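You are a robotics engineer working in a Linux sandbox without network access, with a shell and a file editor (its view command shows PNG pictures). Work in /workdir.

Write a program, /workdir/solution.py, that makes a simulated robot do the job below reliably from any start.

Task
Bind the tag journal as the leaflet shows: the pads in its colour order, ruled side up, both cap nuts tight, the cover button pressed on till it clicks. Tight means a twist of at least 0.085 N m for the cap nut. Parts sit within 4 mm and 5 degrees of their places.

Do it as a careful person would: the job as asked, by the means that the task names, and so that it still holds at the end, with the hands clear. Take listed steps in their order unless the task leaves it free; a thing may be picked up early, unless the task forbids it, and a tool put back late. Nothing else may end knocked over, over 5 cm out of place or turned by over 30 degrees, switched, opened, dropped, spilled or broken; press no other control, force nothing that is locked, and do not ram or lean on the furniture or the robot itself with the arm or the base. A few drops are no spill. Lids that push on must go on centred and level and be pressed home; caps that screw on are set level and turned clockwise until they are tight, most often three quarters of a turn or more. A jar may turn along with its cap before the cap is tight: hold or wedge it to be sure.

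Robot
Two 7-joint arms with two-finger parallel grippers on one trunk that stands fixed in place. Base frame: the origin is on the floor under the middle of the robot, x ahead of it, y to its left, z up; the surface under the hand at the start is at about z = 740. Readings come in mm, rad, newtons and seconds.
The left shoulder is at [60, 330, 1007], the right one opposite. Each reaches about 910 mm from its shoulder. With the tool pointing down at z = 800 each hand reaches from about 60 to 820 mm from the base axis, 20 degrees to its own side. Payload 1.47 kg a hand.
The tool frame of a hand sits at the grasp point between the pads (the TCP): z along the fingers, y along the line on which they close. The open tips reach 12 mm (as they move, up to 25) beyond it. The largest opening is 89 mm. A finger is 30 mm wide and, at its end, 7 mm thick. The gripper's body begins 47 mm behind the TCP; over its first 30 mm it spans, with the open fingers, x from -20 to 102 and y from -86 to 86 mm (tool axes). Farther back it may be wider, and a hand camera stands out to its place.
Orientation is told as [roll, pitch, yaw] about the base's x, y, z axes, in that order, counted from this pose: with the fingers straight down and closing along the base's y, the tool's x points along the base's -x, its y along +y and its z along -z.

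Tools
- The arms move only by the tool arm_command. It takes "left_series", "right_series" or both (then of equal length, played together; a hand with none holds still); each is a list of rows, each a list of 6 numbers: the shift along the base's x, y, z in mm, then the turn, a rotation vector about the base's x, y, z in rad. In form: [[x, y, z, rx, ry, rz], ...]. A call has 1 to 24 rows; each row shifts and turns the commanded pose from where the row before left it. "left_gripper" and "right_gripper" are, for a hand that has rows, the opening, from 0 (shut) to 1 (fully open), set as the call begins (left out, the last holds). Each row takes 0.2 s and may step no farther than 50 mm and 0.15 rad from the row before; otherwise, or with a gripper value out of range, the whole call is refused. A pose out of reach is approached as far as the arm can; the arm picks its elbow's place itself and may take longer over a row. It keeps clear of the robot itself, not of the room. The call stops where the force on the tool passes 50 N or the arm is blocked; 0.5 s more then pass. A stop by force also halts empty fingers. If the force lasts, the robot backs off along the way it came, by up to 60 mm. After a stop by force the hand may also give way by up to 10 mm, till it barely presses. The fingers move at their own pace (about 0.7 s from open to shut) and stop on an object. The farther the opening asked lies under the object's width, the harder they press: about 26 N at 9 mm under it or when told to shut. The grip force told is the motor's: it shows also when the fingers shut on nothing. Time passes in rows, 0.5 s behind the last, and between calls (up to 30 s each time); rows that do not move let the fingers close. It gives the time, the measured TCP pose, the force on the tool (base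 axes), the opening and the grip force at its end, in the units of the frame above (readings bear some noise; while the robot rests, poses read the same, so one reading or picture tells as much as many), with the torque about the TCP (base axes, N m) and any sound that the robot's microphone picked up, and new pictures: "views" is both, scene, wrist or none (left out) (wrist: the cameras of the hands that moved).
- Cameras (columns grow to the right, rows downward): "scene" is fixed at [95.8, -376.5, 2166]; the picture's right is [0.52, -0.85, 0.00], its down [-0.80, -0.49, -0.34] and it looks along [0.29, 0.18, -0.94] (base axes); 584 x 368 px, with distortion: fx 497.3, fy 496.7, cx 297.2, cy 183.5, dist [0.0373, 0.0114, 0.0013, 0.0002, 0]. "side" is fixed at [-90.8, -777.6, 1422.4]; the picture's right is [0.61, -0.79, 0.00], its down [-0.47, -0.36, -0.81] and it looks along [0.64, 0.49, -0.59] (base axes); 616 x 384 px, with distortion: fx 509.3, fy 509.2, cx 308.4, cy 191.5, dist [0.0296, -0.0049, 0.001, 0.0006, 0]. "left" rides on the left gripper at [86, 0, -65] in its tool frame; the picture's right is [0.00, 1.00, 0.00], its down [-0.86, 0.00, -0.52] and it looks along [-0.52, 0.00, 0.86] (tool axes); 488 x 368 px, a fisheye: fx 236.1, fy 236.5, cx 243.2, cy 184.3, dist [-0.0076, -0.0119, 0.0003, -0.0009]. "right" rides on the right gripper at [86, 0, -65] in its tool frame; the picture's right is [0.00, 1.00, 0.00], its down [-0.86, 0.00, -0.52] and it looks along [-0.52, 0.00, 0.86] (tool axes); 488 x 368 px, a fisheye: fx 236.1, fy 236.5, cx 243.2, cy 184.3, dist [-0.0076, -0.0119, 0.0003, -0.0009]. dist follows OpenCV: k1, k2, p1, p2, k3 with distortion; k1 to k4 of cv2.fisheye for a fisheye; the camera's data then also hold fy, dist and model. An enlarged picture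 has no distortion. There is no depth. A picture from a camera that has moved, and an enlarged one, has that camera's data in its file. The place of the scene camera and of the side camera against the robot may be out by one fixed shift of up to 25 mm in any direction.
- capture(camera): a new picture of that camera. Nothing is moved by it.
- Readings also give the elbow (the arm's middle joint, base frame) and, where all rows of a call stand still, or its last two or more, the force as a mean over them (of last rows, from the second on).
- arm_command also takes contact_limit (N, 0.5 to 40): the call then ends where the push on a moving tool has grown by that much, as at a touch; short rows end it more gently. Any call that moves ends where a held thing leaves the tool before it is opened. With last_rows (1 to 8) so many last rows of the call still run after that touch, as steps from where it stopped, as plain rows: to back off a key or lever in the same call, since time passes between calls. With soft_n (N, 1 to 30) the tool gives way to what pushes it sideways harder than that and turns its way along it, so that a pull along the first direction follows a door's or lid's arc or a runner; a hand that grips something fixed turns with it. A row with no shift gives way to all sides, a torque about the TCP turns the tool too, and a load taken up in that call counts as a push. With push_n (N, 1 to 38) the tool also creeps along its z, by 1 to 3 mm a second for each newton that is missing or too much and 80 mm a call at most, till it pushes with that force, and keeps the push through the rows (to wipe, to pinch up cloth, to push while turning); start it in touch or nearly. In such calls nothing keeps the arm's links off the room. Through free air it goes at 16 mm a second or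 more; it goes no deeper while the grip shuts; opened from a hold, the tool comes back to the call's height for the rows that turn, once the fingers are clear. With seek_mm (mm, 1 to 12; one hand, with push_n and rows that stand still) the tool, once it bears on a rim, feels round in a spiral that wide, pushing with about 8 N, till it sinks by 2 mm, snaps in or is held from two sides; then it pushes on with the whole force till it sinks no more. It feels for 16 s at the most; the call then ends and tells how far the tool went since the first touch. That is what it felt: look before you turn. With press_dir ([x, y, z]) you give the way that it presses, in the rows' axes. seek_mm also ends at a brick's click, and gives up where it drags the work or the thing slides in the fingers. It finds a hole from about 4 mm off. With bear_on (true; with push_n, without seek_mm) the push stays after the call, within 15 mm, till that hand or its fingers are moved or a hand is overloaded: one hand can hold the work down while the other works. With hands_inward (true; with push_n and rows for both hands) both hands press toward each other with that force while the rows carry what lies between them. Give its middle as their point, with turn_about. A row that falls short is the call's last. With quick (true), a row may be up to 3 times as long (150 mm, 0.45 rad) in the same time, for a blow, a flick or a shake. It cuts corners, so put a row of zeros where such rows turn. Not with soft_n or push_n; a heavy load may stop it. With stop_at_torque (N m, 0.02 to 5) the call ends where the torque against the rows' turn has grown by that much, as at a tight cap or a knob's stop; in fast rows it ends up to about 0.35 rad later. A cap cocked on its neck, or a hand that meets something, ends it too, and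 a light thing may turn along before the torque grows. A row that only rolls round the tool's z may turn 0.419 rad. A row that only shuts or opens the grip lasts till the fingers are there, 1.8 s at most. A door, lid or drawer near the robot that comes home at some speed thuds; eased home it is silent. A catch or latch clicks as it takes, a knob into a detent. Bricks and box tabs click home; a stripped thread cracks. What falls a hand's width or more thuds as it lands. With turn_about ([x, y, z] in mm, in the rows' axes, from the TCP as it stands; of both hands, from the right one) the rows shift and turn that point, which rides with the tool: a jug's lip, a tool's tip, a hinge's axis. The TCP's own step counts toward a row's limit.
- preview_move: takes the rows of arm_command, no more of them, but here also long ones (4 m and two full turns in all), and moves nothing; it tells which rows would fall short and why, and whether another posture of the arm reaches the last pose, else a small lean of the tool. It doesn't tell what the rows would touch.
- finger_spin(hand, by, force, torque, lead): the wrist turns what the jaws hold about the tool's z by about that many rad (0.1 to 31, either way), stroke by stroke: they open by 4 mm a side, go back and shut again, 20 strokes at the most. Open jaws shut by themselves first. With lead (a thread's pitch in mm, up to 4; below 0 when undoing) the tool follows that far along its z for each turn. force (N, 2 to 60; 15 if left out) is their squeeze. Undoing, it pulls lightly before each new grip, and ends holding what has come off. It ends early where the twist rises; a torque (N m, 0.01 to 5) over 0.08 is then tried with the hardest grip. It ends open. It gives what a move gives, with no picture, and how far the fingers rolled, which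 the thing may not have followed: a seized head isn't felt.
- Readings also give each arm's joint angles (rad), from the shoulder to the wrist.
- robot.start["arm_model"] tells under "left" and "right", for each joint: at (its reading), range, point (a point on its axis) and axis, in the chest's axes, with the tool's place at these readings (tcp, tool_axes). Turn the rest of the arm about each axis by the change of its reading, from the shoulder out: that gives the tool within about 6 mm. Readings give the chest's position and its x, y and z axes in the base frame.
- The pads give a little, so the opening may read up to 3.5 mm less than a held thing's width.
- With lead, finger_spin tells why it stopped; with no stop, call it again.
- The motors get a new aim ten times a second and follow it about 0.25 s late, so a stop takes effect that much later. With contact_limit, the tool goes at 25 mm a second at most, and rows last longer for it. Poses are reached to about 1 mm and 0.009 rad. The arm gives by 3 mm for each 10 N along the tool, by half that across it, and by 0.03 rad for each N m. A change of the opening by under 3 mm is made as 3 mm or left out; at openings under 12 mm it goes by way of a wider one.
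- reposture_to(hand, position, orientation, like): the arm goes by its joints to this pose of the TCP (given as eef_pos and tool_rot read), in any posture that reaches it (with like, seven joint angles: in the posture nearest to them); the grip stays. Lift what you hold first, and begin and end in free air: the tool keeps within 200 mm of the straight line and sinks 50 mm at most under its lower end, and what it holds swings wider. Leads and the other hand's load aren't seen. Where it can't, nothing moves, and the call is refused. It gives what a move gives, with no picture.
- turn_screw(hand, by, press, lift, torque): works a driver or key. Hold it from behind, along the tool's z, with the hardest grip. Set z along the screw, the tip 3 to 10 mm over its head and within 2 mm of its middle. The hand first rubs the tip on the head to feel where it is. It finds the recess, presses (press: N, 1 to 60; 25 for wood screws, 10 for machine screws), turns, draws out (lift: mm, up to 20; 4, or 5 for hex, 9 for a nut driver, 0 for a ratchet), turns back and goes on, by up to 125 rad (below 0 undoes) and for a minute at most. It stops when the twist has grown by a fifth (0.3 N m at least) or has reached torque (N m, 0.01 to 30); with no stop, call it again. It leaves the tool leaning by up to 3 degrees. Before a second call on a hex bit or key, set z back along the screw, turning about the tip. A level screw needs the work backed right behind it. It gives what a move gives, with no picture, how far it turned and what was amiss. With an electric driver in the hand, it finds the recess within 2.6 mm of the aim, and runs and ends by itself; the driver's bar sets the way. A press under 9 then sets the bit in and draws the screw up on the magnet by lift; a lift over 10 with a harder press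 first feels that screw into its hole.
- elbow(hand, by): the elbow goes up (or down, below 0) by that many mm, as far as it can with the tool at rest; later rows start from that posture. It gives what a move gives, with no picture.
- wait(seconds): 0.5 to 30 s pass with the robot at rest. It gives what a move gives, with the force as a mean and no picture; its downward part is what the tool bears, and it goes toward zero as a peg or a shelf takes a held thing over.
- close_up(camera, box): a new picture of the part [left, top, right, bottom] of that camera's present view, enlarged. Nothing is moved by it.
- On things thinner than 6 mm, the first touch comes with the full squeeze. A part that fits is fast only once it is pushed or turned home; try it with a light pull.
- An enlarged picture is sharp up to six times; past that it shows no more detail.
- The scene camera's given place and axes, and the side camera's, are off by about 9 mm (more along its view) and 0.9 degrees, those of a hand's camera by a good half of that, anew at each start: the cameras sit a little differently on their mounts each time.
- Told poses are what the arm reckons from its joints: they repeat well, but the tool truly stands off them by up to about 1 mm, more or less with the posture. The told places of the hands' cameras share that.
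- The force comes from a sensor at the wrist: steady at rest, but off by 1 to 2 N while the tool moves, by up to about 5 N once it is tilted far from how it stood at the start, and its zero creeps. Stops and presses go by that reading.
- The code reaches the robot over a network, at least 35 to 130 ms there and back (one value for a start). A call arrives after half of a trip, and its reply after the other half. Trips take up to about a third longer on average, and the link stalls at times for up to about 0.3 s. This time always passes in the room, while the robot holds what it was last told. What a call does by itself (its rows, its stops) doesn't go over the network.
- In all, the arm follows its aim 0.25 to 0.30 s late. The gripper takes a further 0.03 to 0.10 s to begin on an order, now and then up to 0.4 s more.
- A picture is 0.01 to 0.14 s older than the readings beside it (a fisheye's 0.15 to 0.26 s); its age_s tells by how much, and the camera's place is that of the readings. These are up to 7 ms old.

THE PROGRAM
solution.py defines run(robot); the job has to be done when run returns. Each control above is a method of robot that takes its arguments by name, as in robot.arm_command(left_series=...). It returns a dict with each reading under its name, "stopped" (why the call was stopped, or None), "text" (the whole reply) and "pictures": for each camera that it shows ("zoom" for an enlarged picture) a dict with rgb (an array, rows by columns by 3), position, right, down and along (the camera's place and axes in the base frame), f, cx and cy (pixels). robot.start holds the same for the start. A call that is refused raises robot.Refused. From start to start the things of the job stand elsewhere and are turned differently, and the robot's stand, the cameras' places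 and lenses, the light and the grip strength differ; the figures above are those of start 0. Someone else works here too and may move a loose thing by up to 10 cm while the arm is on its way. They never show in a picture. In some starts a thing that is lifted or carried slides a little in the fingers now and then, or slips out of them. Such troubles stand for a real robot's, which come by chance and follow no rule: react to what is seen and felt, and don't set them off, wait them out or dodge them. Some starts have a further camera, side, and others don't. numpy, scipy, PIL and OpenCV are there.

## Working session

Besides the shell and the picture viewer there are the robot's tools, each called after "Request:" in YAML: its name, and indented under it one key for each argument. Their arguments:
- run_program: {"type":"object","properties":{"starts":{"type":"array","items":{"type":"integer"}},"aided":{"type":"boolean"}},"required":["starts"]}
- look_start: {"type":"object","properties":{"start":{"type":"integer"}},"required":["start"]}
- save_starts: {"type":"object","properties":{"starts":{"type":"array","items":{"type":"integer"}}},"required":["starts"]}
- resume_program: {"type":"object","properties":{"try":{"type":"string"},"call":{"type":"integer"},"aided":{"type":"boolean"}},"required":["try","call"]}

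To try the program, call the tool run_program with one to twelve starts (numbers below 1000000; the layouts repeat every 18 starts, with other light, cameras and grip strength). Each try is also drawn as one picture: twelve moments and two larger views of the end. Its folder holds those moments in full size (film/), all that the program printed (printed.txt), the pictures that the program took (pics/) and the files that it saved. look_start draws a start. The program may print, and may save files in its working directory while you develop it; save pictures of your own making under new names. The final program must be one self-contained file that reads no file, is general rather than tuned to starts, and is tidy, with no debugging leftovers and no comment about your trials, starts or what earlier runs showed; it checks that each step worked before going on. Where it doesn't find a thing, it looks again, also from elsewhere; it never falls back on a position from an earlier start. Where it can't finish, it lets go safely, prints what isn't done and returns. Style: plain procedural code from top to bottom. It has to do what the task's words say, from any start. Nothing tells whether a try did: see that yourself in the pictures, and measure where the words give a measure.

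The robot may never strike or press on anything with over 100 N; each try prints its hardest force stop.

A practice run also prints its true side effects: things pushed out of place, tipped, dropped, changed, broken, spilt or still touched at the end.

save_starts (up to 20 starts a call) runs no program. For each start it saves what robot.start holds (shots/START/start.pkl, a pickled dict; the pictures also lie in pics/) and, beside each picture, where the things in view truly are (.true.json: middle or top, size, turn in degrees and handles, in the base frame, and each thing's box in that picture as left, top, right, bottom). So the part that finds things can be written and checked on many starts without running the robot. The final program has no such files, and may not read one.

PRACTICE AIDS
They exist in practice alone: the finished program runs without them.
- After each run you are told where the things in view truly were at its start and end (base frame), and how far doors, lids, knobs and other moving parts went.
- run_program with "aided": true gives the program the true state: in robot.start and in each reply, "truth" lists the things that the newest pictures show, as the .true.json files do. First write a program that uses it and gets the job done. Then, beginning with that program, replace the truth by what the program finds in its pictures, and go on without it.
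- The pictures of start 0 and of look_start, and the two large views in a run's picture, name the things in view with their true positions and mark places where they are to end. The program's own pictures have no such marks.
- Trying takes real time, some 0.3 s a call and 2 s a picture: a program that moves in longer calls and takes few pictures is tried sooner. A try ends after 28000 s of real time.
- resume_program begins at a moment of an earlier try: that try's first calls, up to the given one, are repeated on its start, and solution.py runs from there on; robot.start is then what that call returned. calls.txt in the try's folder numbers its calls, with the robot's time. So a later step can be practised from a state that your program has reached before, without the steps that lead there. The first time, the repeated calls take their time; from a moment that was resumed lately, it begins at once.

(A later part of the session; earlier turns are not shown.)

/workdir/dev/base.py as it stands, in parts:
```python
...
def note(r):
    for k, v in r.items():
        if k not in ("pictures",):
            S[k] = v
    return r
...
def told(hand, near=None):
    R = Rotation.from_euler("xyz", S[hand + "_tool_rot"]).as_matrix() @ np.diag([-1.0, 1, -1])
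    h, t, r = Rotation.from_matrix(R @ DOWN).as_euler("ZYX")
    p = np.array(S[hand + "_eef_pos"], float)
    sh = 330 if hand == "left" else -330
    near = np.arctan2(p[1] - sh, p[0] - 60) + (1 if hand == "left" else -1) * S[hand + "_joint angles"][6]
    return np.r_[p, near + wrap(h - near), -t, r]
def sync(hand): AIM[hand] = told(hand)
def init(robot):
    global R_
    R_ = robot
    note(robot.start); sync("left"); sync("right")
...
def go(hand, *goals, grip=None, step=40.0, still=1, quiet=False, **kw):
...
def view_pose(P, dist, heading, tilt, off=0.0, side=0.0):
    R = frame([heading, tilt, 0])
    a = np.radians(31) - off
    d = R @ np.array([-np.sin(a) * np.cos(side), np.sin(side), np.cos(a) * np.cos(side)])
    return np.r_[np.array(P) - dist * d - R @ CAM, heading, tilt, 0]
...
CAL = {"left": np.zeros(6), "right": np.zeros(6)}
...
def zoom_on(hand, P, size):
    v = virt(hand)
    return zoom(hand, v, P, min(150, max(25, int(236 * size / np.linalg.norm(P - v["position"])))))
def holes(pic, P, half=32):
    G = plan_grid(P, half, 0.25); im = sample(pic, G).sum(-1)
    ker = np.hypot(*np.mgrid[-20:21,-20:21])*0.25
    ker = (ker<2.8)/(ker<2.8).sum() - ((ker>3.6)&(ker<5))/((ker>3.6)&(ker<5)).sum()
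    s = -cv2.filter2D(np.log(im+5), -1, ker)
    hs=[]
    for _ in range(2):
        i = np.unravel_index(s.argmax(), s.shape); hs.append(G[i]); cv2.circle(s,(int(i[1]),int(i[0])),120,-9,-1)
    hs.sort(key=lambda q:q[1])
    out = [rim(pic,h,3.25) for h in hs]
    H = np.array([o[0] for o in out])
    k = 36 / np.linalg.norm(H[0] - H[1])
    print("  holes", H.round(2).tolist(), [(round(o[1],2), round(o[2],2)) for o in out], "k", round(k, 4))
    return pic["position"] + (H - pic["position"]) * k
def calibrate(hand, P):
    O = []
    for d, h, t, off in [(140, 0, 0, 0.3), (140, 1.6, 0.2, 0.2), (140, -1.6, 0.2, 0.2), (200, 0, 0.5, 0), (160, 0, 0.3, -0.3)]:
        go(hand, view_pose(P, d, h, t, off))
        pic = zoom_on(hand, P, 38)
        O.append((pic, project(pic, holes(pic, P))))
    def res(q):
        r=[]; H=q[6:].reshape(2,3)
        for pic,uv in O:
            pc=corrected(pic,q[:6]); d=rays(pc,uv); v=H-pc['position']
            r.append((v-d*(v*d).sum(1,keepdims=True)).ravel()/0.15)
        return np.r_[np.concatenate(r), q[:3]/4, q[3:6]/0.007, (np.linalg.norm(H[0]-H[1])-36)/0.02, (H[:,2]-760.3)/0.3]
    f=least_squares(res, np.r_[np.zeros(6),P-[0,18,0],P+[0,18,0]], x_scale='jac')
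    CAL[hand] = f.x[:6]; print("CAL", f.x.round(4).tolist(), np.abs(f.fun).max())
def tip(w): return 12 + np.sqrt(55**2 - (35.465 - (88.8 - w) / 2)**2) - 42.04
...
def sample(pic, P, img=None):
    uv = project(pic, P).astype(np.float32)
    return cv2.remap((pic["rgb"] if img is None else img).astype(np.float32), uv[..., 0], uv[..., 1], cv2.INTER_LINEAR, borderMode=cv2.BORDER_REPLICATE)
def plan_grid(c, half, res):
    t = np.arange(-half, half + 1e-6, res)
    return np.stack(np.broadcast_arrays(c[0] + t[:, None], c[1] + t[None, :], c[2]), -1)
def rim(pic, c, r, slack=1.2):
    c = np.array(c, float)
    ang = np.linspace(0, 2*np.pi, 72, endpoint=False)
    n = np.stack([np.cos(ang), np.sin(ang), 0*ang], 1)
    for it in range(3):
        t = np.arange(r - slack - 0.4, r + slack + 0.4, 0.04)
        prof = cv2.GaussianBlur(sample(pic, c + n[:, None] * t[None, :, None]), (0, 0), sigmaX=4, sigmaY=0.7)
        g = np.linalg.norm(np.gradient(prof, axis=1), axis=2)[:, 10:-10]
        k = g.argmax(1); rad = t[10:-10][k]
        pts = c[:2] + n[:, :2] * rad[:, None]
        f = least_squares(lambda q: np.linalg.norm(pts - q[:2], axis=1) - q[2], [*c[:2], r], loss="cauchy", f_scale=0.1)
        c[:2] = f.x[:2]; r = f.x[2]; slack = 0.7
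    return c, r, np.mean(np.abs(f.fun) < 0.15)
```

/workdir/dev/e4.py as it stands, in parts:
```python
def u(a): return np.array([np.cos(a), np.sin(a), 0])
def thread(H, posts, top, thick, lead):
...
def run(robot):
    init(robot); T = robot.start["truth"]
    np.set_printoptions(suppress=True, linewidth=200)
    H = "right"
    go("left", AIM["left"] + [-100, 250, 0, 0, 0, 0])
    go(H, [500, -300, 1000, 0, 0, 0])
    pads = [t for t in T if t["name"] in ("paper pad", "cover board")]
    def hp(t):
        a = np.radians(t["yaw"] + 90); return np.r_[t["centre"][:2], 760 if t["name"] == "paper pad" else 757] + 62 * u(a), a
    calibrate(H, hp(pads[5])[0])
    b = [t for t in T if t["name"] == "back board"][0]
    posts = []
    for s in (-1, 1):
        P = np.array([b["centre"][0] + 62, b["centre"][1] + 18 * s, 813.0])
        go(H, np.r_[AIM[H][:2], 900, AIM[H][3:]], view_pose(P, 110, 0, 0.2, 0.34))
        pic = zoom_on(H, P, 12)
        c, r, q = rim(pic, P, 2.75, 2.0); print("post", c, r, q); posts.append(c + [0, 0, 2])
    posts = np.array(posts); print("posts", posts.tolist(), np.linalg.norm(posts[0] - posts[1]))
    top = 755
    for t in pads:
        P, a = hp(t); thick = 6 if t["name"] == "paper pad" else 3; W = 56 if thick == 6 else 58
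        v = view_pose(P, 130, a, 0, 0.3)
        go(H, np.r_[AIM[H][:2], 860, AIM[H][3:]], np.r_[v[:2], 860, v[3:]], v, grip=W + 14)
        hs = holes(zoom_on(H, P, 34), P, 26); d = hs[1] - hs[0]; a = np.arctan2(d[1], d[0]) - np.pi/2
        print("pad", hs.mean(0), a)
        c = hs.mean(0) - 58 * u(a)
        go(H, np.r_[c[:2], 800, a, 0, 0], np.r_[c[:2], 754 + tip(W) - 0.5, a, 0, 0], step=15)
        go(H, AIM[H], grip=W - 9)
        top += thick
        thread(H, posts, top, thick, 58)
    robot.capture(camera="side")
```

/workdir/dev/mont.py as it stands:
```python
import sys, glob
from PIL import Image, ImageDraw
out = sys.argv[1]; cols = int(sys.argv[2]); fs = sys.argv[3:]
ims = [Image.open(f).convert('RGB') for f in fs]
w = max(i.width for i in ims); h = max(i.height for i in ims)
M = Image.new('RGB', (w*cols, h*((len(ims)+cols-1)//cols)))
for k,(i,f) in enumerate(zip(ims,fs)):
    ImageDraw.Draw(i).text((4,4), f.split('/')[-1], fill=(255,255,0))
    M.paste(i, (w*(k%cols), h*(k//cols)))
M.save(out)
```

```bash
cd /workdir
python3 - <<'EOF'
s = open('/workdir/dev/base.py').read()
a = s.index('def holes('); b = s.index('def calibrate(')
s = s[:a] + '''def ring_score(im, r):
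    im = cv2.GaussianBlur(np.sqrt(np.maximum(im, 0) + 4), (0, 0), 1.0)
    gy, gx = np.gradient(im, axis=(0, 1))
    a, b, m = (gx**2 - gy**2).sum(-1), (2*gx*gy).sum(-1), (gx**2 + gy**2).sum(-1)
    w = 1 / (m + 8 * np.median(m) + 1e-9)
    n = int(r + 4); y, x = np.mgrid[-n:n+1, -n:n+1]
    k = np.exp(-0.5 * ((np.hypot(x, y) - r) / 0.8)**2); k /= k.sum(); t = 2 * np.arctan2(y, x)
    return cv2.filter2D(a * w, -1, k * np.cos(t)) + cv2.filter2D(b * w, -1, k * np.sin(t))
def holes(pic, P, half=32):
    G = plan_grid(P, half, 0.25); s = ring_score(sample(pic, G), 13)
    hs=[]; sc=[]
    for _ in range(2):
        i = np.unravel_index(s.argmax(), s.shape); hs.append(G[i]); sc.append(round(float(s[i]),2)); cv2.circle(s,(int(i[1]),int(i[0])),120,-9,-1)
    hs.sort(key=lambda q:q[1])
    out = [rim(pic,h,3.25,0.5) for h in hs]
    H = np.array([o[0] for o in out])
    k = 36 / np.linalg.norm(H[0] - H[1])
    print("  holes", H.round(2).tolist(), sc, [(round(float(o[1]),2), round(float(o[2]),2)) for o in out], "k", round(k, 4))
    return pic["position"] + (H - pic["position"]) * k
''' + s[b:]
s = s.replace("r = f.x[2]; slack = 0.7", "r = f.x[2]; slack = 0.4")
open('/workdir/dev/base.py','w').write(s)
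s = open('/workdir/dev/e4.py').read()
s = s.replace(''', r["text"].split("\\\\n")[-1])''', ')')
s = s.replace('''    go("left", AIM["left"] + [-100, 250, 0, 0, 0, 0])
    go(H, [500, -300, 1000, 0, 0, 0])
''','''    note(robot.reposture_to(hand="left", position=[400, 550, 1000], orientation=[0, 0, np.pi], like=[-0.4, 0, 0, 2, 0, 1.2, 0])); sync("left")
    note(robot.reposture_to(hand="right", position=[520, -330, 1000], orientation=[0, 0, np.pi], like=[0, 0, 0, 2, 0, 1.2, 0])); sync(H)
''')
s = s.replace('''        c, r, q = rim(pic, P, 2.75, 2.0); print''','''        G = plan_grid(P, 8, 0.2); sc = ring_score(sample(pic, G), 13); P = G[np.unravel_index(sc.argmax(), sc.shape)]
        c, r, q = rim(pic, P, 2.6, 0.5); print''')
s = s.replace("top = 755", "top = 756")
s = s.replace('''    robot.capture(camera="side")
''','''    t = [t for t in T if t["name"] == "binding strip"][0]; a = np.radians(t["yaw"] + 90); P = np.r_[t["centre"][:2], 759.0]
    v = view_pose(P, 130, a, 0, 0.3)
    go(H, np.r_[AIM[H][:2], 860, AIM[H][3:]], np.r_[v[:2], 860, v[3:]], v, grip=72)
    hs = holes(zoom_on(H, P, 34), P, 26); d = hs[1] - hs[0]; a = np.arctan2(d[1], d[0]) - np.pi/2
    print("strip", hs.mean(0), a)
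    c = hs.mean(0) - 4 * u(a)
    go(H, np.r_[c[:2], 800, a, 0, 0], np.r_[c[:2], 754 + tip(58) + 1, a, 0, 0], step=15)
    go(H, AIM[H], grip=49)
    thread(H, posts, top + 5, 5, 4)
    for P in (posts.mean(0), posts.mean(0) - [100, 0, 15]):
        go(H, view_pose(P, 140, 0, 0, 0.3)); zoom_on(H, P, 34)
    for P in (posts.mean(0), posts.mean(0) - [100, 0, 15]):
        go(H, view_pose(P, 160, 0, 0, -0.3)); zoom_on(H, P, 34)
    robot.capture(camera="side")
''')
open('/workdir/dev/e4.py','w').write(s)
EOF
cat dev/base.py dev/e4.py > solution.py
```

```text
(no output)
```

Request:
run_program:
  starts: [3]
  aided: true

```text
start 3: the program ran to its end; ended at 191 s after 136 calls; force stops 0; side effects: none; picture: runs/009_start3/film.png
truly, at the start (base frame, mm): paper pad middle [457.0, 99.0, 757.0], turned -73.0 degrees; paper pad middle [504.0, -418.0, 757.0], turned -83.0 degrees; paper pad middle [516.0, -67.0, 757.0], turned -71.0 degrees; paper pad middle [430.0, 182.0, 757.0], turned -73.0 degrees; paper pad middle [524.0, -593.0, 757.0], turned -83.0 degrees; paper pad middle [496.0, -330.0, 757.0], turned -82.0 degrees; paper pad middle [485.0, 15.0, 757.0], turned -73.0 degrees; cover board middle [513.0, -505.0, 758.0], turned -83.0 degrees; binding strip middle [665.0, 31.0, 756.0], turned -80.0 degrees; cap nut middle [717.0, -122.0, 747.0], turned 1.0 degrees; cap nut middle [701.0, -306.0, 747.0], turned 178.0 degrees; cover button middle [729.0, -261.0, 746.0], turned 125.0 degrees; back board middle [565.0, -200.0, 783.0], turned -90.0 degrees; paper rest middle [470.0, 56.0, 747.0], turned -72.0 degrees; paper rest middle [505.0, -462.0, 747.0], turned -83.0 degrees; fittings board middle [672.0, -4.0, 747.0],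 turned -80.0 degrees
truly, at the end (base frame, mm): paper pad middle [565.0, -201.0, 759.0], turned -89.0 degrees; paper pad middle [565.0, -200.0, 765.0], turned -90.0 degrees; paper pad middle [566.0, -201.0, 771.0], turned -89.0 degrees; paper pad middle [566.0, -201.0, 777.0], turned -89.0 degrees; paper pad middle [566.0, -201.0, 783.0], turned -90.0 degrees; paper pad middle [566.0, -201.0, 789.0], turned -89.0 degrees; paper pad middle [565.0, -200.0, 795.0], turned -90.0 degrees; cover board middle [564.0, -200.0, 802.0], turned -91.0 degrees; binding strip middle [627.0, -200.0, 804.0], turned -88.0 degrees; cap nut middle [717.0, -122.0, 747.0], turned 1.0 degrees; cap nut middle [701.0, -306.0, 747.0], turned 178.0 degrees; cover button middle [729.0, -261.0, 746.0], turned 125.0 degrees; back board middle [565.0, -200.0, 783.0], turned -90.0 degrees; fittings board middle [672.0, -4.0, 747.0], turned -80.0 degrees; paper rest middle [505.0, -462.0, 747.0], turned -83.0 degrees; paper rest middle [470.0, 56.0, 747.0], turned -72.0 degrees
99853] want 801
right at [ 568.6   -199.5    818.2     -0.009   -0.002    0.   ] err [ 0.     0.    -0.25   0.     0.     0.001] F [-0.2, -0.2, -0.2] w 68.1 0.0 t 164.0
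right at [ 568.1   -200.3    860.2     -0.009   -0.002    0.   ] err [-0.5 -0.8  0.2  0.   0.   0. ] F [-0.2, -0.1, -0.2] w 68.1 0.1 t 165.2
right at [610.8    22.5   819.5     0.178   0.002   0.003] err [-0.069  1.045 -0.741  0.003  0.002  0.003] F [0.3, -0.3, 0.1] w 72.0 0.1 t 167.8
  holes [[667.51, 12.92, 759.0], [661.08, 47.82, 759.0]] [0.94, 0.93] [(3.3, 0.83), (3.35, 1.0)] k 1.0144
strip [663.94837208  30.30423763 757.19813895] 0.1822533854485784
right at [660.2    29.4   775.9     0.185   0.002   0.002] err [ 0.185 -0.179 -0.269  0.002  0.002  0.002] F [0.1, -0.2, 0.3] w 72.0 0.1 t 169.9
right at [660.2    29.3   776.8     0.185   0.002   0.002] err [ 0.093 -0.19   0.765  0.001  0.001  0.001] F [0.4, -0.2, 0.1] w 57.9 22.3 t 171.8
right at [ 622.3   -200.7    839.3      0.009   -0.      -0.001] err [ 0.088 -0.713  0.111 -0.002 -0.    -0.001] F [0.0, -0.2, -0.1] w 57.9 22.2 t 174.7
  holes [[628.23, -218.21, 823.11], [628.77, -183.04, 823.11]] [0.82, 0.8] [(3.38, 0.99), (3.35, 0.93)] k 1.0234
in hand [[4.08, 17.94, 18.08], [4.94, -18.05, 18.04]]
  e [-0.59  0.68 -6.24] 0.0258
  e [ 0.21 -0.7  -6.04] 0.0048
  e [-0.49 -0.24 -6.04] -0.0042
  e [-0.49 -0.14 -6.14] -0.0042
  e [-0.49 -0.1  -6.04] 0.0048
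right at [ 621.6   -199.8    824.2      0.032   -0.       0.002] err [-0.004  0.561  2.04  -0.    -0.     0.004] F [-1.6, -0.4, 3.8] w 57.9 21.7 t 181.2
holes z [806.08619271 806.19416183] want 806
right at [ 621.    -200.2    822.2      0.039    0.002    0.002] err [-0.651 -0.31  -1.69   0.008  0.001  0.001] F [0.3, -0.4, 0.1] w 68.1 0.0 t 183.4
right at [ 620.9   -200.6    859.5      0.039   -0.      -0.004] err [-0.426 -0.555 -0.5    0.004 -0.002 -0.006] F [0.4, 0.0, 0.0] w 68.1 0.0 t 184.4
right at [ 574.2   -199.7    886.      -0.       0.006   -0.002] err [ 0.566  0.245  0.048 -0.     0.006 -0.002] F [0.2, 0.0, -0.1] w 68.1 0.1 t 185.6
right at [ 473.4   -199.7    870.3      0.001    0.002   -0.002] err [-0.234  0.245 -0.652  0.001  0.002 -0.002] F [0.2, 0.3, -0.1] w 68.1 0.1 t 187.1
right at [ 659.7   -199.4    855.8     -0.002   -0.005   -0.002] err [ 0.233  0.545 -0.869 -0.002 -0.005 -0.002] F [0.3, -0.1, -0.4] w 68.1 0.2 t 189.0
right at [ 559.5   -200.2    841.6      0.      -0.004   -0.002] err [ 0.033 -0.255 -0.069  0.    -0.004 -0.002] F [0.1, -0.1, -0.6] w 68.1 0.1 t 190.4
```

```bash
cd /workdir; grep -E "^(  holes|CAL|post|in hand|holes z|strip|pad)" runs/009_start3/printed.txt | cut -c1-150; tail -1 runs/009_start3/calls.txt; python3 dev/mont.py tmp/m.png 4 $(ls runs/009_start3/pics/*zoom.png | tail -8); python3 -c "
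from PIL import Image
i=Image.open('tmp/m.png'); i.resize((i.width*3//4,i.height*3//4)).point(lambda v:min(255,v*1.6)).save('tmp/m.png')"
```

```text
  holes [[568.69, -338.93, 760.0], [563.58, -303.8, 760.0]] [0.99, 0.95] [(3.19, 1.0), (3.23, 0.96)] k 1.0142
  holes [[559.06, -330.38, 760.0], [553.96, -294.62, 760.0]] [0.99, 0.98] [(3.28, 1.0), (3.29, 1.0)] k 0.9966
  holes [[558.43, -348.8, 760.0], [553.22, -313.15, 760.0]] [0.98, 0.94] [(3.24, 1.0), (3.28, 1.0)] k 0.999
  holes [[567.94, -340.64, 760.0], [562.8, -304.47, 760.0]] [0.98, 0.96] [(3.29, 1.0), (3.32, 1.0)] k 0.9853
  holes [[567.26, -340.05, 760.0], [562.28, -304.14, 760.0]] [0.98, 0.97] [(3.32, 1.0), (3.33, 0.97)] k 0.9928
CAL [1.141, 8.3409, 3.6389, -0.0021, -0.0108, 0.003, 558.9437, -339.3931, 760.2109, 554.0147, -303.7382, 760.183] 2.7209102237235783
post [ 626.40657144 -218.45662227  813.        ] 2.6177840721845826 0.9722222222222222
post [ 626.01761064 -181.43349593  813.        ] 2.6055109131519765 0.9861111111111112
posts [[626.4065714402863, -218.45662226945416, 815.0], [626.017610641648, -181.43349593277594, 815.0]] 37.0251694694908
  holes [[521.2, 99.23, 760.0], [510.79, 133.3, 760.0]] [0.99, 0.99] [(3.19, 1.0), (3.22, 1.0)] k 1.0105
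pad [515.7466378  116.19172664 758.67947362] 0.2965331934010609
  holes [[626.72, -219.33, 823.57], [626.19, -183.09, 823.57]] [0.98, 0.97] [(3.29, 0.99), (3.3, 0.92)] k 0.9932
in hand [[58.35, 17.68, 15.32], [58.31, -18.32, 15.25]]
holes z [762.97418593 763.04618494] want 762
  holes [[566.89, -427.86, 760.0], [562.7, -392.29, 760.0]] [0.98, 0.96] [(3.22, 1.0), (3.27, 1.0)] k 1.0052
pad [ 564.67078479 -410.08283115  759.3465378 ] 0.11734723557298787
  holes [[626.43, -217.3, 823.47], [625.56, -181.18, 823.47]] [0.85, 0.84] [(3.23, 0.89), (3.18, 0.67)] k 0.9962
in hand [[58.02, 17.99, 15.35], [57.68, -18.01, 15.34]]
holes z [768.6064349  768.53443833] want 768
  holes [[579.69, -63.61, 760.0], [567.79, -29.81, 760.0]] [0.99, 0.99] [(3.22, 1.0), (3.25, 1.0)] k 1.0046
pad [573.62699437 -46.73826648 759.43221665] 0.33851928388682273
  holes [[626.31, -218.08, 823.77], [625.81, -181.9, 823.77]] [0.95, 0.88] [(3.27, 1.0), (3.3, 0.88)] k 0.995
in hand [[58.52, 18.24, 15.38], [58.54, -17.76, 15.13]]
holes z [774.47261817 774.65261701] want 774
  holes [[493.41, 182.9, 760.0], [483.08, 216.71, 760.0]] [0.98, 0.97] [(3.19, 1.0), (3.22, 1.0)] k 1.0183
pad [487.80102834 199.68341121 757.71873647] 0.29644857950050074
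  holes [[626.41, -218.3, 824.57], [625.77, -181.9, 824.57]] [0.89, 0.84] [(3.3, 0.9), (3.33, 0.83)] k 0.9887
in hand [[58.49, 17.94, 14.6], [58.36, -18.06, 14.67]]
holes z [780.78191636 780.7816456 ] want 780
  holes [[587.87, -602.1, 760.0], [583.65, -566.44, 760.0]] [0.99, 0.98] [(3.22, 0.99), (3.26, 1.0)] k 1.0028
pad [ 585.69700675 -584.27134427  759.65420786] 0.11783488632935701
  holes [[626.54, -218.05, 823.87], [626.29, -182.49, 823.87]] [0.93, 0.86] [(3.22, 1.0), (3.26, 0.92)] k 1.0123
in hand [[57.65, 18.41, 16.35], [57.79, -17.59, 16.2]]
holes z [785.50370395 785.5764992 ] want 786
  holes [[559.1, -338.93, 760.0], [554.18, -303.73, 760.0]] [0.98, 0.97] [(3.19, 1.0), (3.24, 1.0)] k 1.0128
pad [ 556.31852629 -321.35789725  758.4166305 ] 0.13863194503608844
  holes [[626.78, -217.68, 823.77], [626.19, -181.25, 823.77]] [0.93, 0.88] [(3.26, 0.9), (3.34, 0.89)] k 0.988
in hand [[58.19, 18.13, 14.75], [58.16, -17.87, 14.86]]
holes z [792.94719754 792.91119784] want 792
  holes [[548.64, 15.82, 760.0], [538.14, 50.11, 760.0]] [0.98, 0.98] [(3.22, 0.99), (3.25, 1.0)] k 1.0039
pad [543.30009937  32.93593876 759.51424073] 0.29705625815409586
  holes [[626.17, -218.63, 823.87], [625.88, -182.49, 823.87]] [0.91, 0.89] [(3.26, 1.0), (3.31, 0.92)] k 0.996
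in hand [[58.14, 18.03, 15.12], [58.08, -17.97, 15.3]]
holes z [798.40315325 798.3671533 ] want 798
  holes [[577.29, -515.57, 757.0], [572.83, -479.52, 757.0]] [0.87, 0.85] [(3.06, 0.67), (3.32, 0.89)] k 0.9911
pad [ 575.26300715 -497.53397225  758.12320947] 0.12305627243963202
  holes [[625.46, -218.49, 821.21], [624.54, -181.75, 821.21]] [0.66, 0.65] [(3.1, 0.61), (3.47, 0.72)] k 0.9798
in hand [[57.91, 18.3, 16.41], [57.43, -17.7, 16.41]]
holes z [801.71199201 801.63999853] want 801
  holes [[667.51, 12.92, 759.0], [661.08, 47.82, 759.0]] [0.94, 0.93] [(3.3, 0.83), (3.35, 1.0)] k 1.0144
strip [663.94837208  30.30423763 757.19813895] 0.1822533854485784
  holes [[628.23, -218.21, 823.11], [628.77, -183.04, 823.11]] [0.82, 0.8] [(3.38, 0.99), (3.35, 0.93)] k 1.0234
in hand [[4.08, 17.94, 18.08], [4.94, -18.05, 18.04]]
holes z [806.08619271 806.19416183] want 806
136 190.6 s capture
```

View /workdir/tmp/m.png

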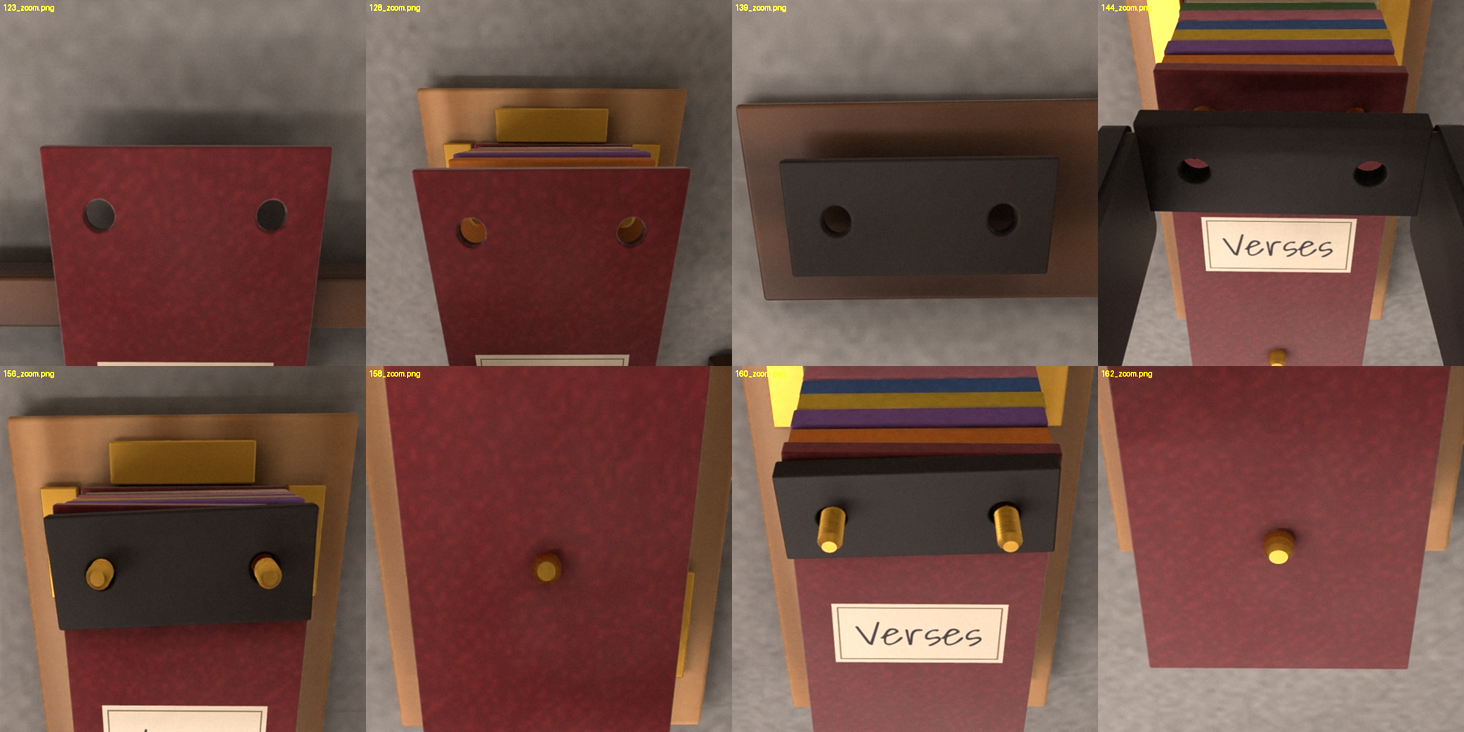

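```bash
cd /workdir; cat > dev/e7.py <<'EOF'
def say(r): print("   >>", [l for l in r["text"].split("\n") if not l.startswith(("left_", "right_e", "right_tool", "right_j", "chest", "right joints"))])
def circle(pic, P, r, half, res=0.2, slack=0.6):
    G = plan_grid(P, half, res); sc = ring_score(sample(pic, G), r / res); P = G[np.unravel_index(sc.argmax(), sc.shape)]
    c, r, q = rim(pic, P, r, slack); print("circle", c, r, q, sc.max()); return c
def run(robot):
    init(robot)
    np.set_printoptions(suppress=True, linewidth=200)
    H = "right"; CAL[H] = np.array([1.141, 8.3409, 3.6389, -0.0021, -0.0108, 0.003])
    def up(z=870): go(H, np.r_[AIM[H][:2], z, AIM[H][3:]], quiet=True)
    posts = []
    for y in (-218, -182):
        P = np.array([626.3, y, 813.0]); up(); go(H, view_pose(P, 110, 0, 0.2, 0.34), still=0)
        for i in range(3):
            c = circle(zoom_on(H, P, 12), P, 2.6, 8); note(robot.wait(seconds=0.5))
        posts.append(c)
    P = np.array([525, -200, 804.0]); go(H, view_pose(P, 110, 0, 0.0, 0.54), still=3); stud = circle(zoom_on(H, P, 16), P, 2.3, 12)
    for post, N, off in zip(posts, ([701, -306, 749.0], [717, -122, 749.0]), (0, 1.0)):
        N = np.array(N); up(); v = view_pose(N, 120, 0, 0.2, 0.34); go(H, np.r_[v[:2], 870, v[3:]], v, grip=34, still=3)
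        c = circle(zoom_on(H, N, 16), N, 6.9, 12)
        go(H, np.r_[c[:2], 800, 0, 0, 0], np.r_[c[:2], 743.5 + 25.2, 0, 0, 0], step=15)
        go(H, AIM[H], grip=5); zoom_on(H, told(H)[:3] - [0, 0, 20], 20)
        up(); go(H, np.r_[post[0] + off, post[1], 870, 0, 0, 0], np.r_[post[0] + off, post[1], 815 + 3 + 3.5 + 25.2, 0, 0, 0], still=3)
        zoom_on(H, told(H)[:3] - [0, 0, 20], 20)
        r = go(H, AIM[H] - [0, 0, 12, 0, 0, 0], step=2, contact_limit=3, still=0); say(r)
        print("nut bottom", told(H)[2] - 28.7)
        zoom_on(H, told(H)[:3] - [0, 0, 20], 20)
        for i in range(4):
            r = note(robot.finger_spin(hand=H, by=12, force=15, torque=0.12, lead=0.8)); say(r); print(told(H)); sync(H)
            zoom_on(H, told(H)[:3] - [0, 0, 20], 20)
            if r["stopped"]: break
        up()
        go(H, np.r_[AIM[H][:3], 0, 0, 0])
    N = np.array([729, -261, 747.0]); up(); v = view_pose(N, 120, -0.8, 0.2, 0.34); go(H, np.r_[v[:2], 870, v[3:]], v, grip=42, still=3)
    c = circle(zoom_on(H, N, 20), N, 11, 16, 0.3)
    go(H, np.r_[c[:2], 800, -1.3, 0, 0], np.r_[c[:2], 742.5 + 25.2, -1.3, 0, 0], step=15)
    go(H, AIM[H], grip=12); zoom_on(H, told(H)[:3] - [0, 0, 20], 20)
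    up(); go(H, np.r_[stud[:2], 870, 0, 0, 0], np.r_[stud[:2], 806 + 3 + 2.5 + 25.2, 0, 0, 0], still=3)
    zoom_on(H, told(H)[:3] - [0, 0, 20], 20)
    r = go(H, AIM[H] - [0, 0, 12, 0, 0, 0], step=2, contact_limit=3, still=0); say(r); print("button bottom", told(H)[2] - 27.7)
    for n in (6, 12, 18, 25):
        r = note(robot.arm_command(right_series=[[0.0] * 6] * 6, push_n=n)); say(r); print("button bottom", told(H)[2] - 27.7); sync(H)
    zoom_on(H, told(H)[:3] - [0, 0, 20], 20)
    go(H, AIM[H], grip=40); up()
    P = np.array([570, -200, 807.0]); go(H, view_pose(P, 170, 0, 0, 0), still=3); zoom_on(H, P, 80)
    robot.close_up(camera="side", box=[200, 100, 400, 230])
EOF
cat dev/base.py dev/e7.py > solution.py
```

```text
(no output)
```

Request:
resume_program:
  try: "runs/009_start3"
  call: 136

```text
start 3: the program ran to its end; ended at 582 s after 80 calls; force stops 0; side effects: none; picture: runs/010_start3/film.png
truly, at the start (base frame, mm): paper pad middle [457.0, 99.0, 757.0], turned -73.0 degrees; paper pad middle [504.0, -418.0, 757.0], turned -83.0 degrees; paper pad middle [516.0, -67.0, 757.0], turned -71.0 degrees; paper pad middle [430.0, 182.0, 757.0], turned -73.0 degrees; paper pad middle [524.0, -593.0, 757.0], turned -83.0 degrees; paper pad middle [496.0, -330.0, 757.0], turned -82.0 degrees; paper pad middle [485.0, 15.0, 757.0], turned -73.0 degrees; cover board middle [513.0, -505.0, 758.0], turned -83.0 degrees; binding strip middle [665.0, 31.0, 756.0], turned -80.0 degrees; cap nut middle [717.0, -122.0, 747.0], turned 1.0 degrees; cap nut middle [701.0, -306.0, 747.0], turned 178.0 degrees; cover button middle [729.0, -261.0, 746.0], turned 125.0 degrees; back board middle [565.0, -200.0, 783.0], turned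 -90.0 degrees; paper rest middle [470.0, 56.0, 747.0], turned -72.0 degrees; paper rest middle [505.0, -462.0, 747.0], turned -83.0 degrees; fittings board middle [672.0, -4.0, 747.0], turned -80.0 degrees
truly, at the end (base frame, mm): paper pad middle [566.0, -201.0, 759.0], turned -89.0 degrees; paper pad middle [566.0, -199.0, 765.0], turned -90.0 degrees; paper pad middle [566.0, -200.0, 771.0], turned -89.0 degrees; paper pad middle [566.0, -201.0, 777.0], turned -89.0 degrees; paper pad middle [566.0, -200.0, 783.0], turned -89.0 degrees; paper pad middle [567.0, -200.0, 789.0], turned -89.0 degrees; paper pad middle [566.0, -199.0, 795.0], turned -90.0 degrees; cover board middle [565.0, -199.0, 802.0], turned -91.0 degrees; binding strip middle [628.0, -199.0, 804.0], turned -89.0 degrees; cap nut middle [627.0, -181.0, 814.0], turned -175.0 degrees; cap nut middle [628.0, -217.0, 814.0], turned 172.0 degrees; cover button middle [530.0, -198.0, 808.0], turned -164.0 degrees; back board middle [565.0, -200.0, 783.0], turned -90.0 degrees; fittings board middle [672.0, -4.0, 747.0], turned -80.0 degrees; paper rest middle [505.0, -462.0, 747.0], turned -83.0 degrees; paper rest middle [470.0, 56.0, 747.0], turned -72.0 degrees
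.491 -0.21   0.     0.004  0.   ] F [-0.4, 0.3, -0.3] w 42.0 0.0 t 559.5
circle [ 728.69533405 -261.13956876  747.        ] 10.931751139972755 0.8888888888888888 0.93876266
right at [ 728.3   -261.8    767.4     -1.301   -0.002    0.002] err [-0.395 -0.66  -0.3   -0.001 -0.002  0.002] F [-0.3, 0.2, -0.2] w 42.0 0.1 t 562.1
right at [ 728.3   -261.7    767.4     -1.301   -0.002    0.002] err [-0.198 -0.23  -0.15  -0.    -0.001  0.001] F [-0.3, 0.3, -0.3] w 21.9 25.2 t 563.4
right at [ 529.5   -199.3    836.8     -0.002   -0.007   -0.   ] err [ 0.153 -0.021  0.1   -0.002 -0.007 -0.   ] F [-0.5, 0.2, -0.4] w 21.9 25.4 t 568.2
STOPPED stopped in row 6 (right hand): the force on the tool changed by as much as was asked; the commanded pose now lies on the row's line, as far along as the tool got
right at [ 530.5   -199.2    830.6     -0.002   -0.005    0.   ] err [ 1.077  0.09   5.85  -0.001 -0.002  0.   ] F [-0.5, 0.2, 0.3] w 21.9 24.8 t 569.9
   >> ['time_s: 569.9', 'right_wrist_force: [-0.5, 0.2, 0.3]', 'right_wrist_torque: [-0.04, -0.01, 0.01]', 'right_width: 21.9', 'right_grip_force: 24.8', "stopped in row 6 (right hand): the force on the tool changed by as much as was asked; the commanded pose now lies on the row's line, as far along as the tool got"]
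button bottom 802.9
   >> ['time_s: 571.7', 'right_wrist_force: [-0.8, 0.4, 5.5]', 'right_mean force: [-0.99, 0.58, 5.05]', 'right_wrist_torque: [0.02, 0.01, 0.01]', 'right_width: 21.9', 'right_grip_force: 24.9']
button bottom 802.6999999999999
   >> ['time_s: 573.5', 'right_wrist_force: [-3.5, -0.1, 10.7]', 'right_mean force: [-3.23, 0.05, 9.97]', 'right_wrist_torque: [-0.03, 0.0, 0.04]', 'right_width: 21.9', 'right_grip_force: 24.8', 'heard: snap']
button bottom 800.4
   >> ['time_s: 575.3', 'right_wrist_force: [-3.9, -1.1, 16.5]', 'right_mean force: [-4.66, -1.17, 15.93]', 'right_wrist_torque: [-0.08, 0.16, -0.02]', 'right_width: 21.9', 'right_grip_force: 25.1']
button bottom 799.0999999999999
   >> ['time_s: 577.1', 'right_wrist_force: [-8.5, -1.8, 24.3]', 'right_mean force: [-8.04, -1.9, 23.98]', 'right_wrist_torque: [-0.14, 0.18, -0.11]', 'right_width: 21.9', 'right_grip_force: 25.1']
button bottom 799.0
right at [ 531.5   -198.     827.1     -0.008    0.002    0.   ] err [-0.3    0.     0.4   -0.002 -0.002 -0.   ] F [-0.1, 0.5, -0.3] w 39.6 0.0 t 579.2
right at [ 570.4   -201.2    880.7      0.002    0.002    0.   ] err [-1.156 -1.2   -7.018  0.002  0.002  0.   ] F [-0.2, 0.3, -0.2] w 39.6 0.0 t 582.0
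```

```bash
cd /workdir; cat runs/010_start3/printed.txt | cut -c1-520; python3 dev/mont.py tmp/m.png 6 $(ls runs/010_start3/pics/*zoom.png | tail -n +6); python3 -c "
from PIL import Image
i=Image.open('tmp/m.png'); i.resize((i.width*1//2,i.height*1//2)).point(lambda v:min(255,v*1.6)).save('tmp/m.png')"
```

```text
right at [ 555.2   -217.8    840.8      0.002    0.204    0.004] err [ 0.156  0.2   -1.41   0.002  0.004  0.004] F [0.3, -0.1, 0.2] w 68.1 0.0 t 193.4
circle [ 626.09254128 -218.03999923  813.        ] 2.6106431047646437 1.0 0.96078587
circle [ 626.2789057  -217.99973702  813.        ] 2.6274555303591876 1.0 0.9633717
circle [ 626.28845423 -217.99787223  813.        ] 2.6295070170739083 1.0 0.9629512
right at [ 555.    -182.8    842.2      0.       0.199    0.   ] err [-0.044 -0.8   -0.01   0.    -0.001  0.   ] F [0.4, -0.1, -0.1] w 68.1 0.1 t 200.4
circle [ 626.61833258 -182.68345971  813.        ] 2.6309302563462404 1.0 0.90773714
circle [ 626.40490665 -182.04773684  813.        ] 2.6258827606437536 1.0 0.92019594
circle [ 626.41991255 -182.04420396  813.        ] 2.624834522793161 1.0 0.9154419
right at [ 439.4   -200.1    849.      -0.002   -0.002    0.   ] err [ 0.284 -0.1    0.    -0.002 -0.002  0.   ] F [-0.1, -0.3, -0.2] w 68.1 0.0 t 205.6
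circle [ 529.34655176 -199.27916437  804.        ] 1.8368148037884007 1.0 0.7882277
right at [ 629.5   -305.5    787.9     -0.       0.199   -0.   ] err [-0.254  0.5   -0.31  -0.    -0.001 -0.   ] F [-0.1, 0.0, -0.2] w 33.9 0.1 t 210.5
circle [ 700.50529021 -305.70845737  749.        ] 6.817635801540283 0.5972222222222222 0.72824264
right at [ 700.5   -305.4    769.       0.001   -0.      -0.002] err [-0.005  0.308  0.3    0.001 -0.    -0.002] F [0.3, -0.3, 0.0] w 33.9 0.1 t 212.9
right at [ 700.5   -305.3    768.9      0.001   -0.      -0.002] err [-0.003  0.254  0.05   0.    -0.    -0.001] F [0.3, 0.0, -0.2] w 14.1 24.2 t 214.3
right at [ 625.8   -218.2    846.4      0.001   -0.      -0.002] err [-0.488 -0.202 -0.3    0.001 -0.    -0.002] F [0.2, -0.2, -0.5] w 14.1 24.4 t 217.8
STOPPED stopped in row 5 (right hand): the force on the tool changed by as much as was asked; the commanded pose now lies on the row's line, as far along as the tool got
right at [ 625.9   -218.1    840.2      0.002   -0.      -0.002] err [-0.144 -0.001  5.65   0.001  0.    -0.001] F [0.5, 0.0, 0.4] w 14.1 24.6 t 219.4
   >> ['time_s: 219.4', 'right_wrist_force: [0.5, 0.0, 0.4]', 'right_wrist_torque: [0.02, 0.08, 0.01]', 'right_width: 14.1', 'right_grip_force: 24.6', "stopped in row 5 (right hand): the force on the tool changed by as much as was asked; the commanded pose now lies on the row's line, as far along as the tool got"]
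nut bottom 811.5
   >> ['time_s: 258.0', 'right_wrist_force: [0.0, -0.1, 0.2]', 'right_mean force: [-0.03, -0.19, 0.09]', 'right_wrist_torque: [0.02, 0.0, 0.01]', 'right_width: 21.9', 'right_grip_force: 0.1', 'fingers rolled: 12.008', 'strokes: 5']
[ 627.2        -217.9         838.1          -2.57959265   -0.011        -0.002     ]
   >> ['time_s: 305.3', 'right_wrist_force: [0.0, 0.1, 0.0]', 'right_mean force: [0.13, -0.02, 0.1]', 'right_wrist_torque: [-0.01, 0.0, 0.01]', 'right_width: 21.9', 'right_grip_force: 0.1', 'fingers rolled: 12.008', 'strokes: 5']
[ 626.7        -217.2         837.           -2.01559265   -0.019         0.004     ]
   >> ['time_s: 351.5', 'right_wrist_force: [-0.1, 0.2, 0.1]', 'right_mean force: [0.07, 0.24, 0.06]', 'right_wrist_torque: [-0.02, 0.0, 0.0]', 'right_width: 21.9', 'right_grip_force: 0.0', 'fingers rolled: 12.008', 'strokes: 5']
[ 626.4        -217.4         834.8          -1.45359265   -0.017         0.028     ]
   >> ['time_s: 368.4', 'right_wrist_force: [0.0, 0.1, 0.1]', 'right_mean force: [0.12, 0.13, 0.16]', 'right_wrist_torque: [0.0, 0.01, 0.01]', 'right_width: 21.9', 'right_grip_force: 0.1', 'fingers rolled: 1.536', 'strokes: 3', 'stopped: the twist at the wrist rose to the torque asked for']
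[ 626.4        -218.7         834.9          -2.55859265   -0.029        -0.002     ]
right at [ 626.7   -217.8    870.1      0.002   -0.       0.003] err [ 0.35   0.8    0.1    0.002 -0.     0.003] F [0.5, 0.1, 0.2] w 21.9 0.1 t 374.1
right at [ 645.5   -121.9    788.1     -0.002    0.196   -0.003] err [-0.254  0.1   -0.11  -0.002 -0.004 -0.003] F [0.0, -0.3, 0.0] w 33.9 0.1 t 377.5
circle [ 715.96161832 -121.70524611  749.        ] 6.815508974441062 0.6111111111111112 0.7144553
right at [ 715.8   -122.3    768.5     -0.002    0.003   -0.004] err [-0.162 -0.595 -0.2   -0.002  0.003 -0.004] F [0.3, 0.4, 0.0] w 33.9 0.2 t 380.1
right at [ 715.8   -122.3    768.7     -0.002    0.003   -0.004] err [-0.081 -0.297  0.1   -0.001  0.001 -0.002] F [0.3, 0.2, -0.3] w 14.1 20.4 t 381.5
right at [ 627.2   -182.     846.6     -0.001    0.002    0.007] err [-0.22   0.044 -0.1   -0.001  0.002  0.007] F [0.3, 0.2, 0.0] w 14.1 20.5 t 385.2
STOPPED stopped in row 5 (right hand): the force on the tool changed by as much as was asked; the commanded pose now lies on the row's line, as far along as the tool got
right at [ 627.1   -181.9    842.8     -0.001   -0.       0.005] err [-0.21   0.122  8.15  -0.    -0.001  0.001] F [-0.2, 0.2, 0.0] w 14.1 21.2 t 386.7
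   >> ['time_s: 386.7', 'right_wrist_force: [-0.2, 0.2, 0.0]', 'right_wrist_torque: [-0.03, 0.08, 0.01]', 'right_width: 14.1', 'right_grip_force: 21.2', "stopped in row 5 (right hand): the force on the tool changed by as much as was asked; the commanded pose now lies on the row's line, as far along as the tool got"]
nut bottom 814.0999999999999
   >> ['time_s: 425.6', 'right_wrist_force: [0.3, 0.1, 0.1]', 'right_mean force: [0.21, 0.22, 0.2]', 'right_wrist_torque: [-0.01, 0.05, 0.02]', 'right_width: 21.9', 'right_grip_force: 0.0', 'fingers rolled: 12.008', 'strokes: 5']
[ 627.7        -182.          841.1          -2.57759265   -0.005        -0.007     ]
   >> ['time_s: 473.6', 'right_wrist_force: [-0.1, 0.3, -0.1]', 'right_mean force: [0.03, 0.18, -0.16]', 'right_wrist_torque: [-0.03, -0.01, 0.02]', 'right_width: 21.9', 'right_grip_force: 0.0', 'fingers rolled: 12.008', 'strokes: 5']
[ 627.9        -181.4         838.8          -2.01559265   -0.007        -0.004     ]
   >> ['time_s: 520.1', 'right_wrist_force: [-0.2, -0.1, -0.3]', 'right_mean force: [-0.16, -0.03, -0.41]', 'right_wrist_torque: [0.03, -0.03, 0.01]', 'right_width: 21.9', 'right_grip_force: 0.0', 'fingers rolled: 12.008', 'strokes: 5']
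[ 627.2        -181.1         837.           -1.46259265   -0.016         0.012     ]
   >> ['time_s: 552.7', 'right_wrist_force: [-0.7, 0.3, -0.2]', 'right_mean force: [-0.53, 0.28, -0.14]', 'right_wrist_torque: [-0.03, -0.09, 0.01]', 'right_width: 21.9', 'right_grip_force: 0.1', 'fingers rolled: 4.765', 'strokes: 5', 'stopped: the twist at the wrist rose to the torque asked for']
[ 627.9        -181.6         836.2          -0.22359265    0.002         0.018     ]
right at [ 628.4   -182.     870.2      0.002   -0.       0.   ] err [ 0.1   -0.15   0.15   0.002 -0.     0.   ] F [-0.2, 0.4, -0.4] w 21.9 0.1 t 555.1
right at [ 679.8   -209.4    786.      -0.8      0.204    0.   ] err [ 0.438  0.491 -0.21   0.     0.004  0.   ] F [-0.4, 0.3, -0.3] w 42.0 0.0 t 559.5
circle [ 728.69533405 -261.13956876  747.        ] 10.931751139972755 0.8888888888888888 0.93876266
right at [ 728.3   -261.8    767.4     -1.301   -0.002    0.002] err [-0.395 -0.66  -0.3   -0.001 -0.002  0.002] F [-0.3, 0.2, -0.2] w 42.0 0.1 t 562.1
right at [ 728.3   -261.7    767.4     -1.301   -0.002    0.002] err [-0.198 -0.23  -0.15  -0.    -0.001  0.001] F [-0.3, 0.3, -0.3] w 21.9 25.2 t 563.4
right at [ 529.5   -199.3    836.8     -0.002   -0.007   -0.   ] err [ 0.153 -0.021  0.1   -0.002 -0.007 -0.   ] F [-0.5, 0.2, -0.4] w 21.9 25.4 t 568.2
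STOPPED stopped in row 6 (right hand): the force on the tool changed by as much as was asked; the commanded pose now lies on the row's line, as far along as the tool got
right at [ 530.5   -199.2    830.6     -0.002   -0.005    0.   ] err [ 1.077  0.09   5.85  -0.001 -0.002  0.   ] F [-0.5, 0.2, 0.3] w 21.9 24.8 t 569.9
   >> ['time_s: 569.9', 'right_wrist_force: [-0.5, 0.2, 0.3]', 'right_wrist_torque: [-0.04, -0.01, 0.01]', 'right_width: 21.9', 'right_grip_force: 24.8', "stopped in row 6 (right hand): the force on the tool changed by as much as was asked; the commanded pose now lies on the row's line, as far along as the tool got"]
button bottom 802.9
   >> ['time_s: 571.7', 'right_wrist_force: [-0.8, 0.4, 5.5]', 'right_mean force: [-0.99, 0.58, 5.05]', 'right_wrist_torque: [0.02, 0.01, 0.01]', 'right_width: 21.9', 'right_grip_force: 24.9']
button bottom 802.6999999999999
   >> ['time_s: 573.5', 'right_wrist_force: [-3.5, -0.1, 10.7]', 'right_mean force: [-3.23, 0.05, 9.97]', 'right_wrist_torque: [-0.03, 0.0, 0.04]', 'right_width: 21.9', 'right_grip_force: 24.8', 'heard: snap']
button bottom 800.4
   >> ['time_s: 575.3', 'right_wrist_force: [-3.9, -1.1, 16.5]', 'right_mean force: [-4.66, -1.17, 15.93]', 'right_wrist_torque: [-0.08, 0.16, -0.02]', 'right_width: 21.9', 'right_grip_force: 25.1']
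button bottom 799.0999999999999
   >> ['time_s: 577.1', 'right_wrist_force: [-8.5, -1.8, 24.3]', 'right_mean force: [-8.04, -1.9, 23.98]', 'right_wrist_torque: [-0.14, 0.18, -0.11]', 'right_width: 21.9', 'right_grip_force: 25.1']
button bottom 799.0
right at [ 531.5   -198.     827.1     -0.008    0.002    0.   ] err [-0.3    0.     0.4   -0.002 -0.002 -0.   ] F [-0.1, 0.5, -0.3] w 39.6 0.0 t 579.2
right at [ 570.4   -201.2    880.7      0.002    0.002    0.   ] err [-1.156 -1.2   -7.018  0.002  0.002  0.   ] F [-0.2, 0.3, -0.2] w 39.6 0.0 t 582.0
```

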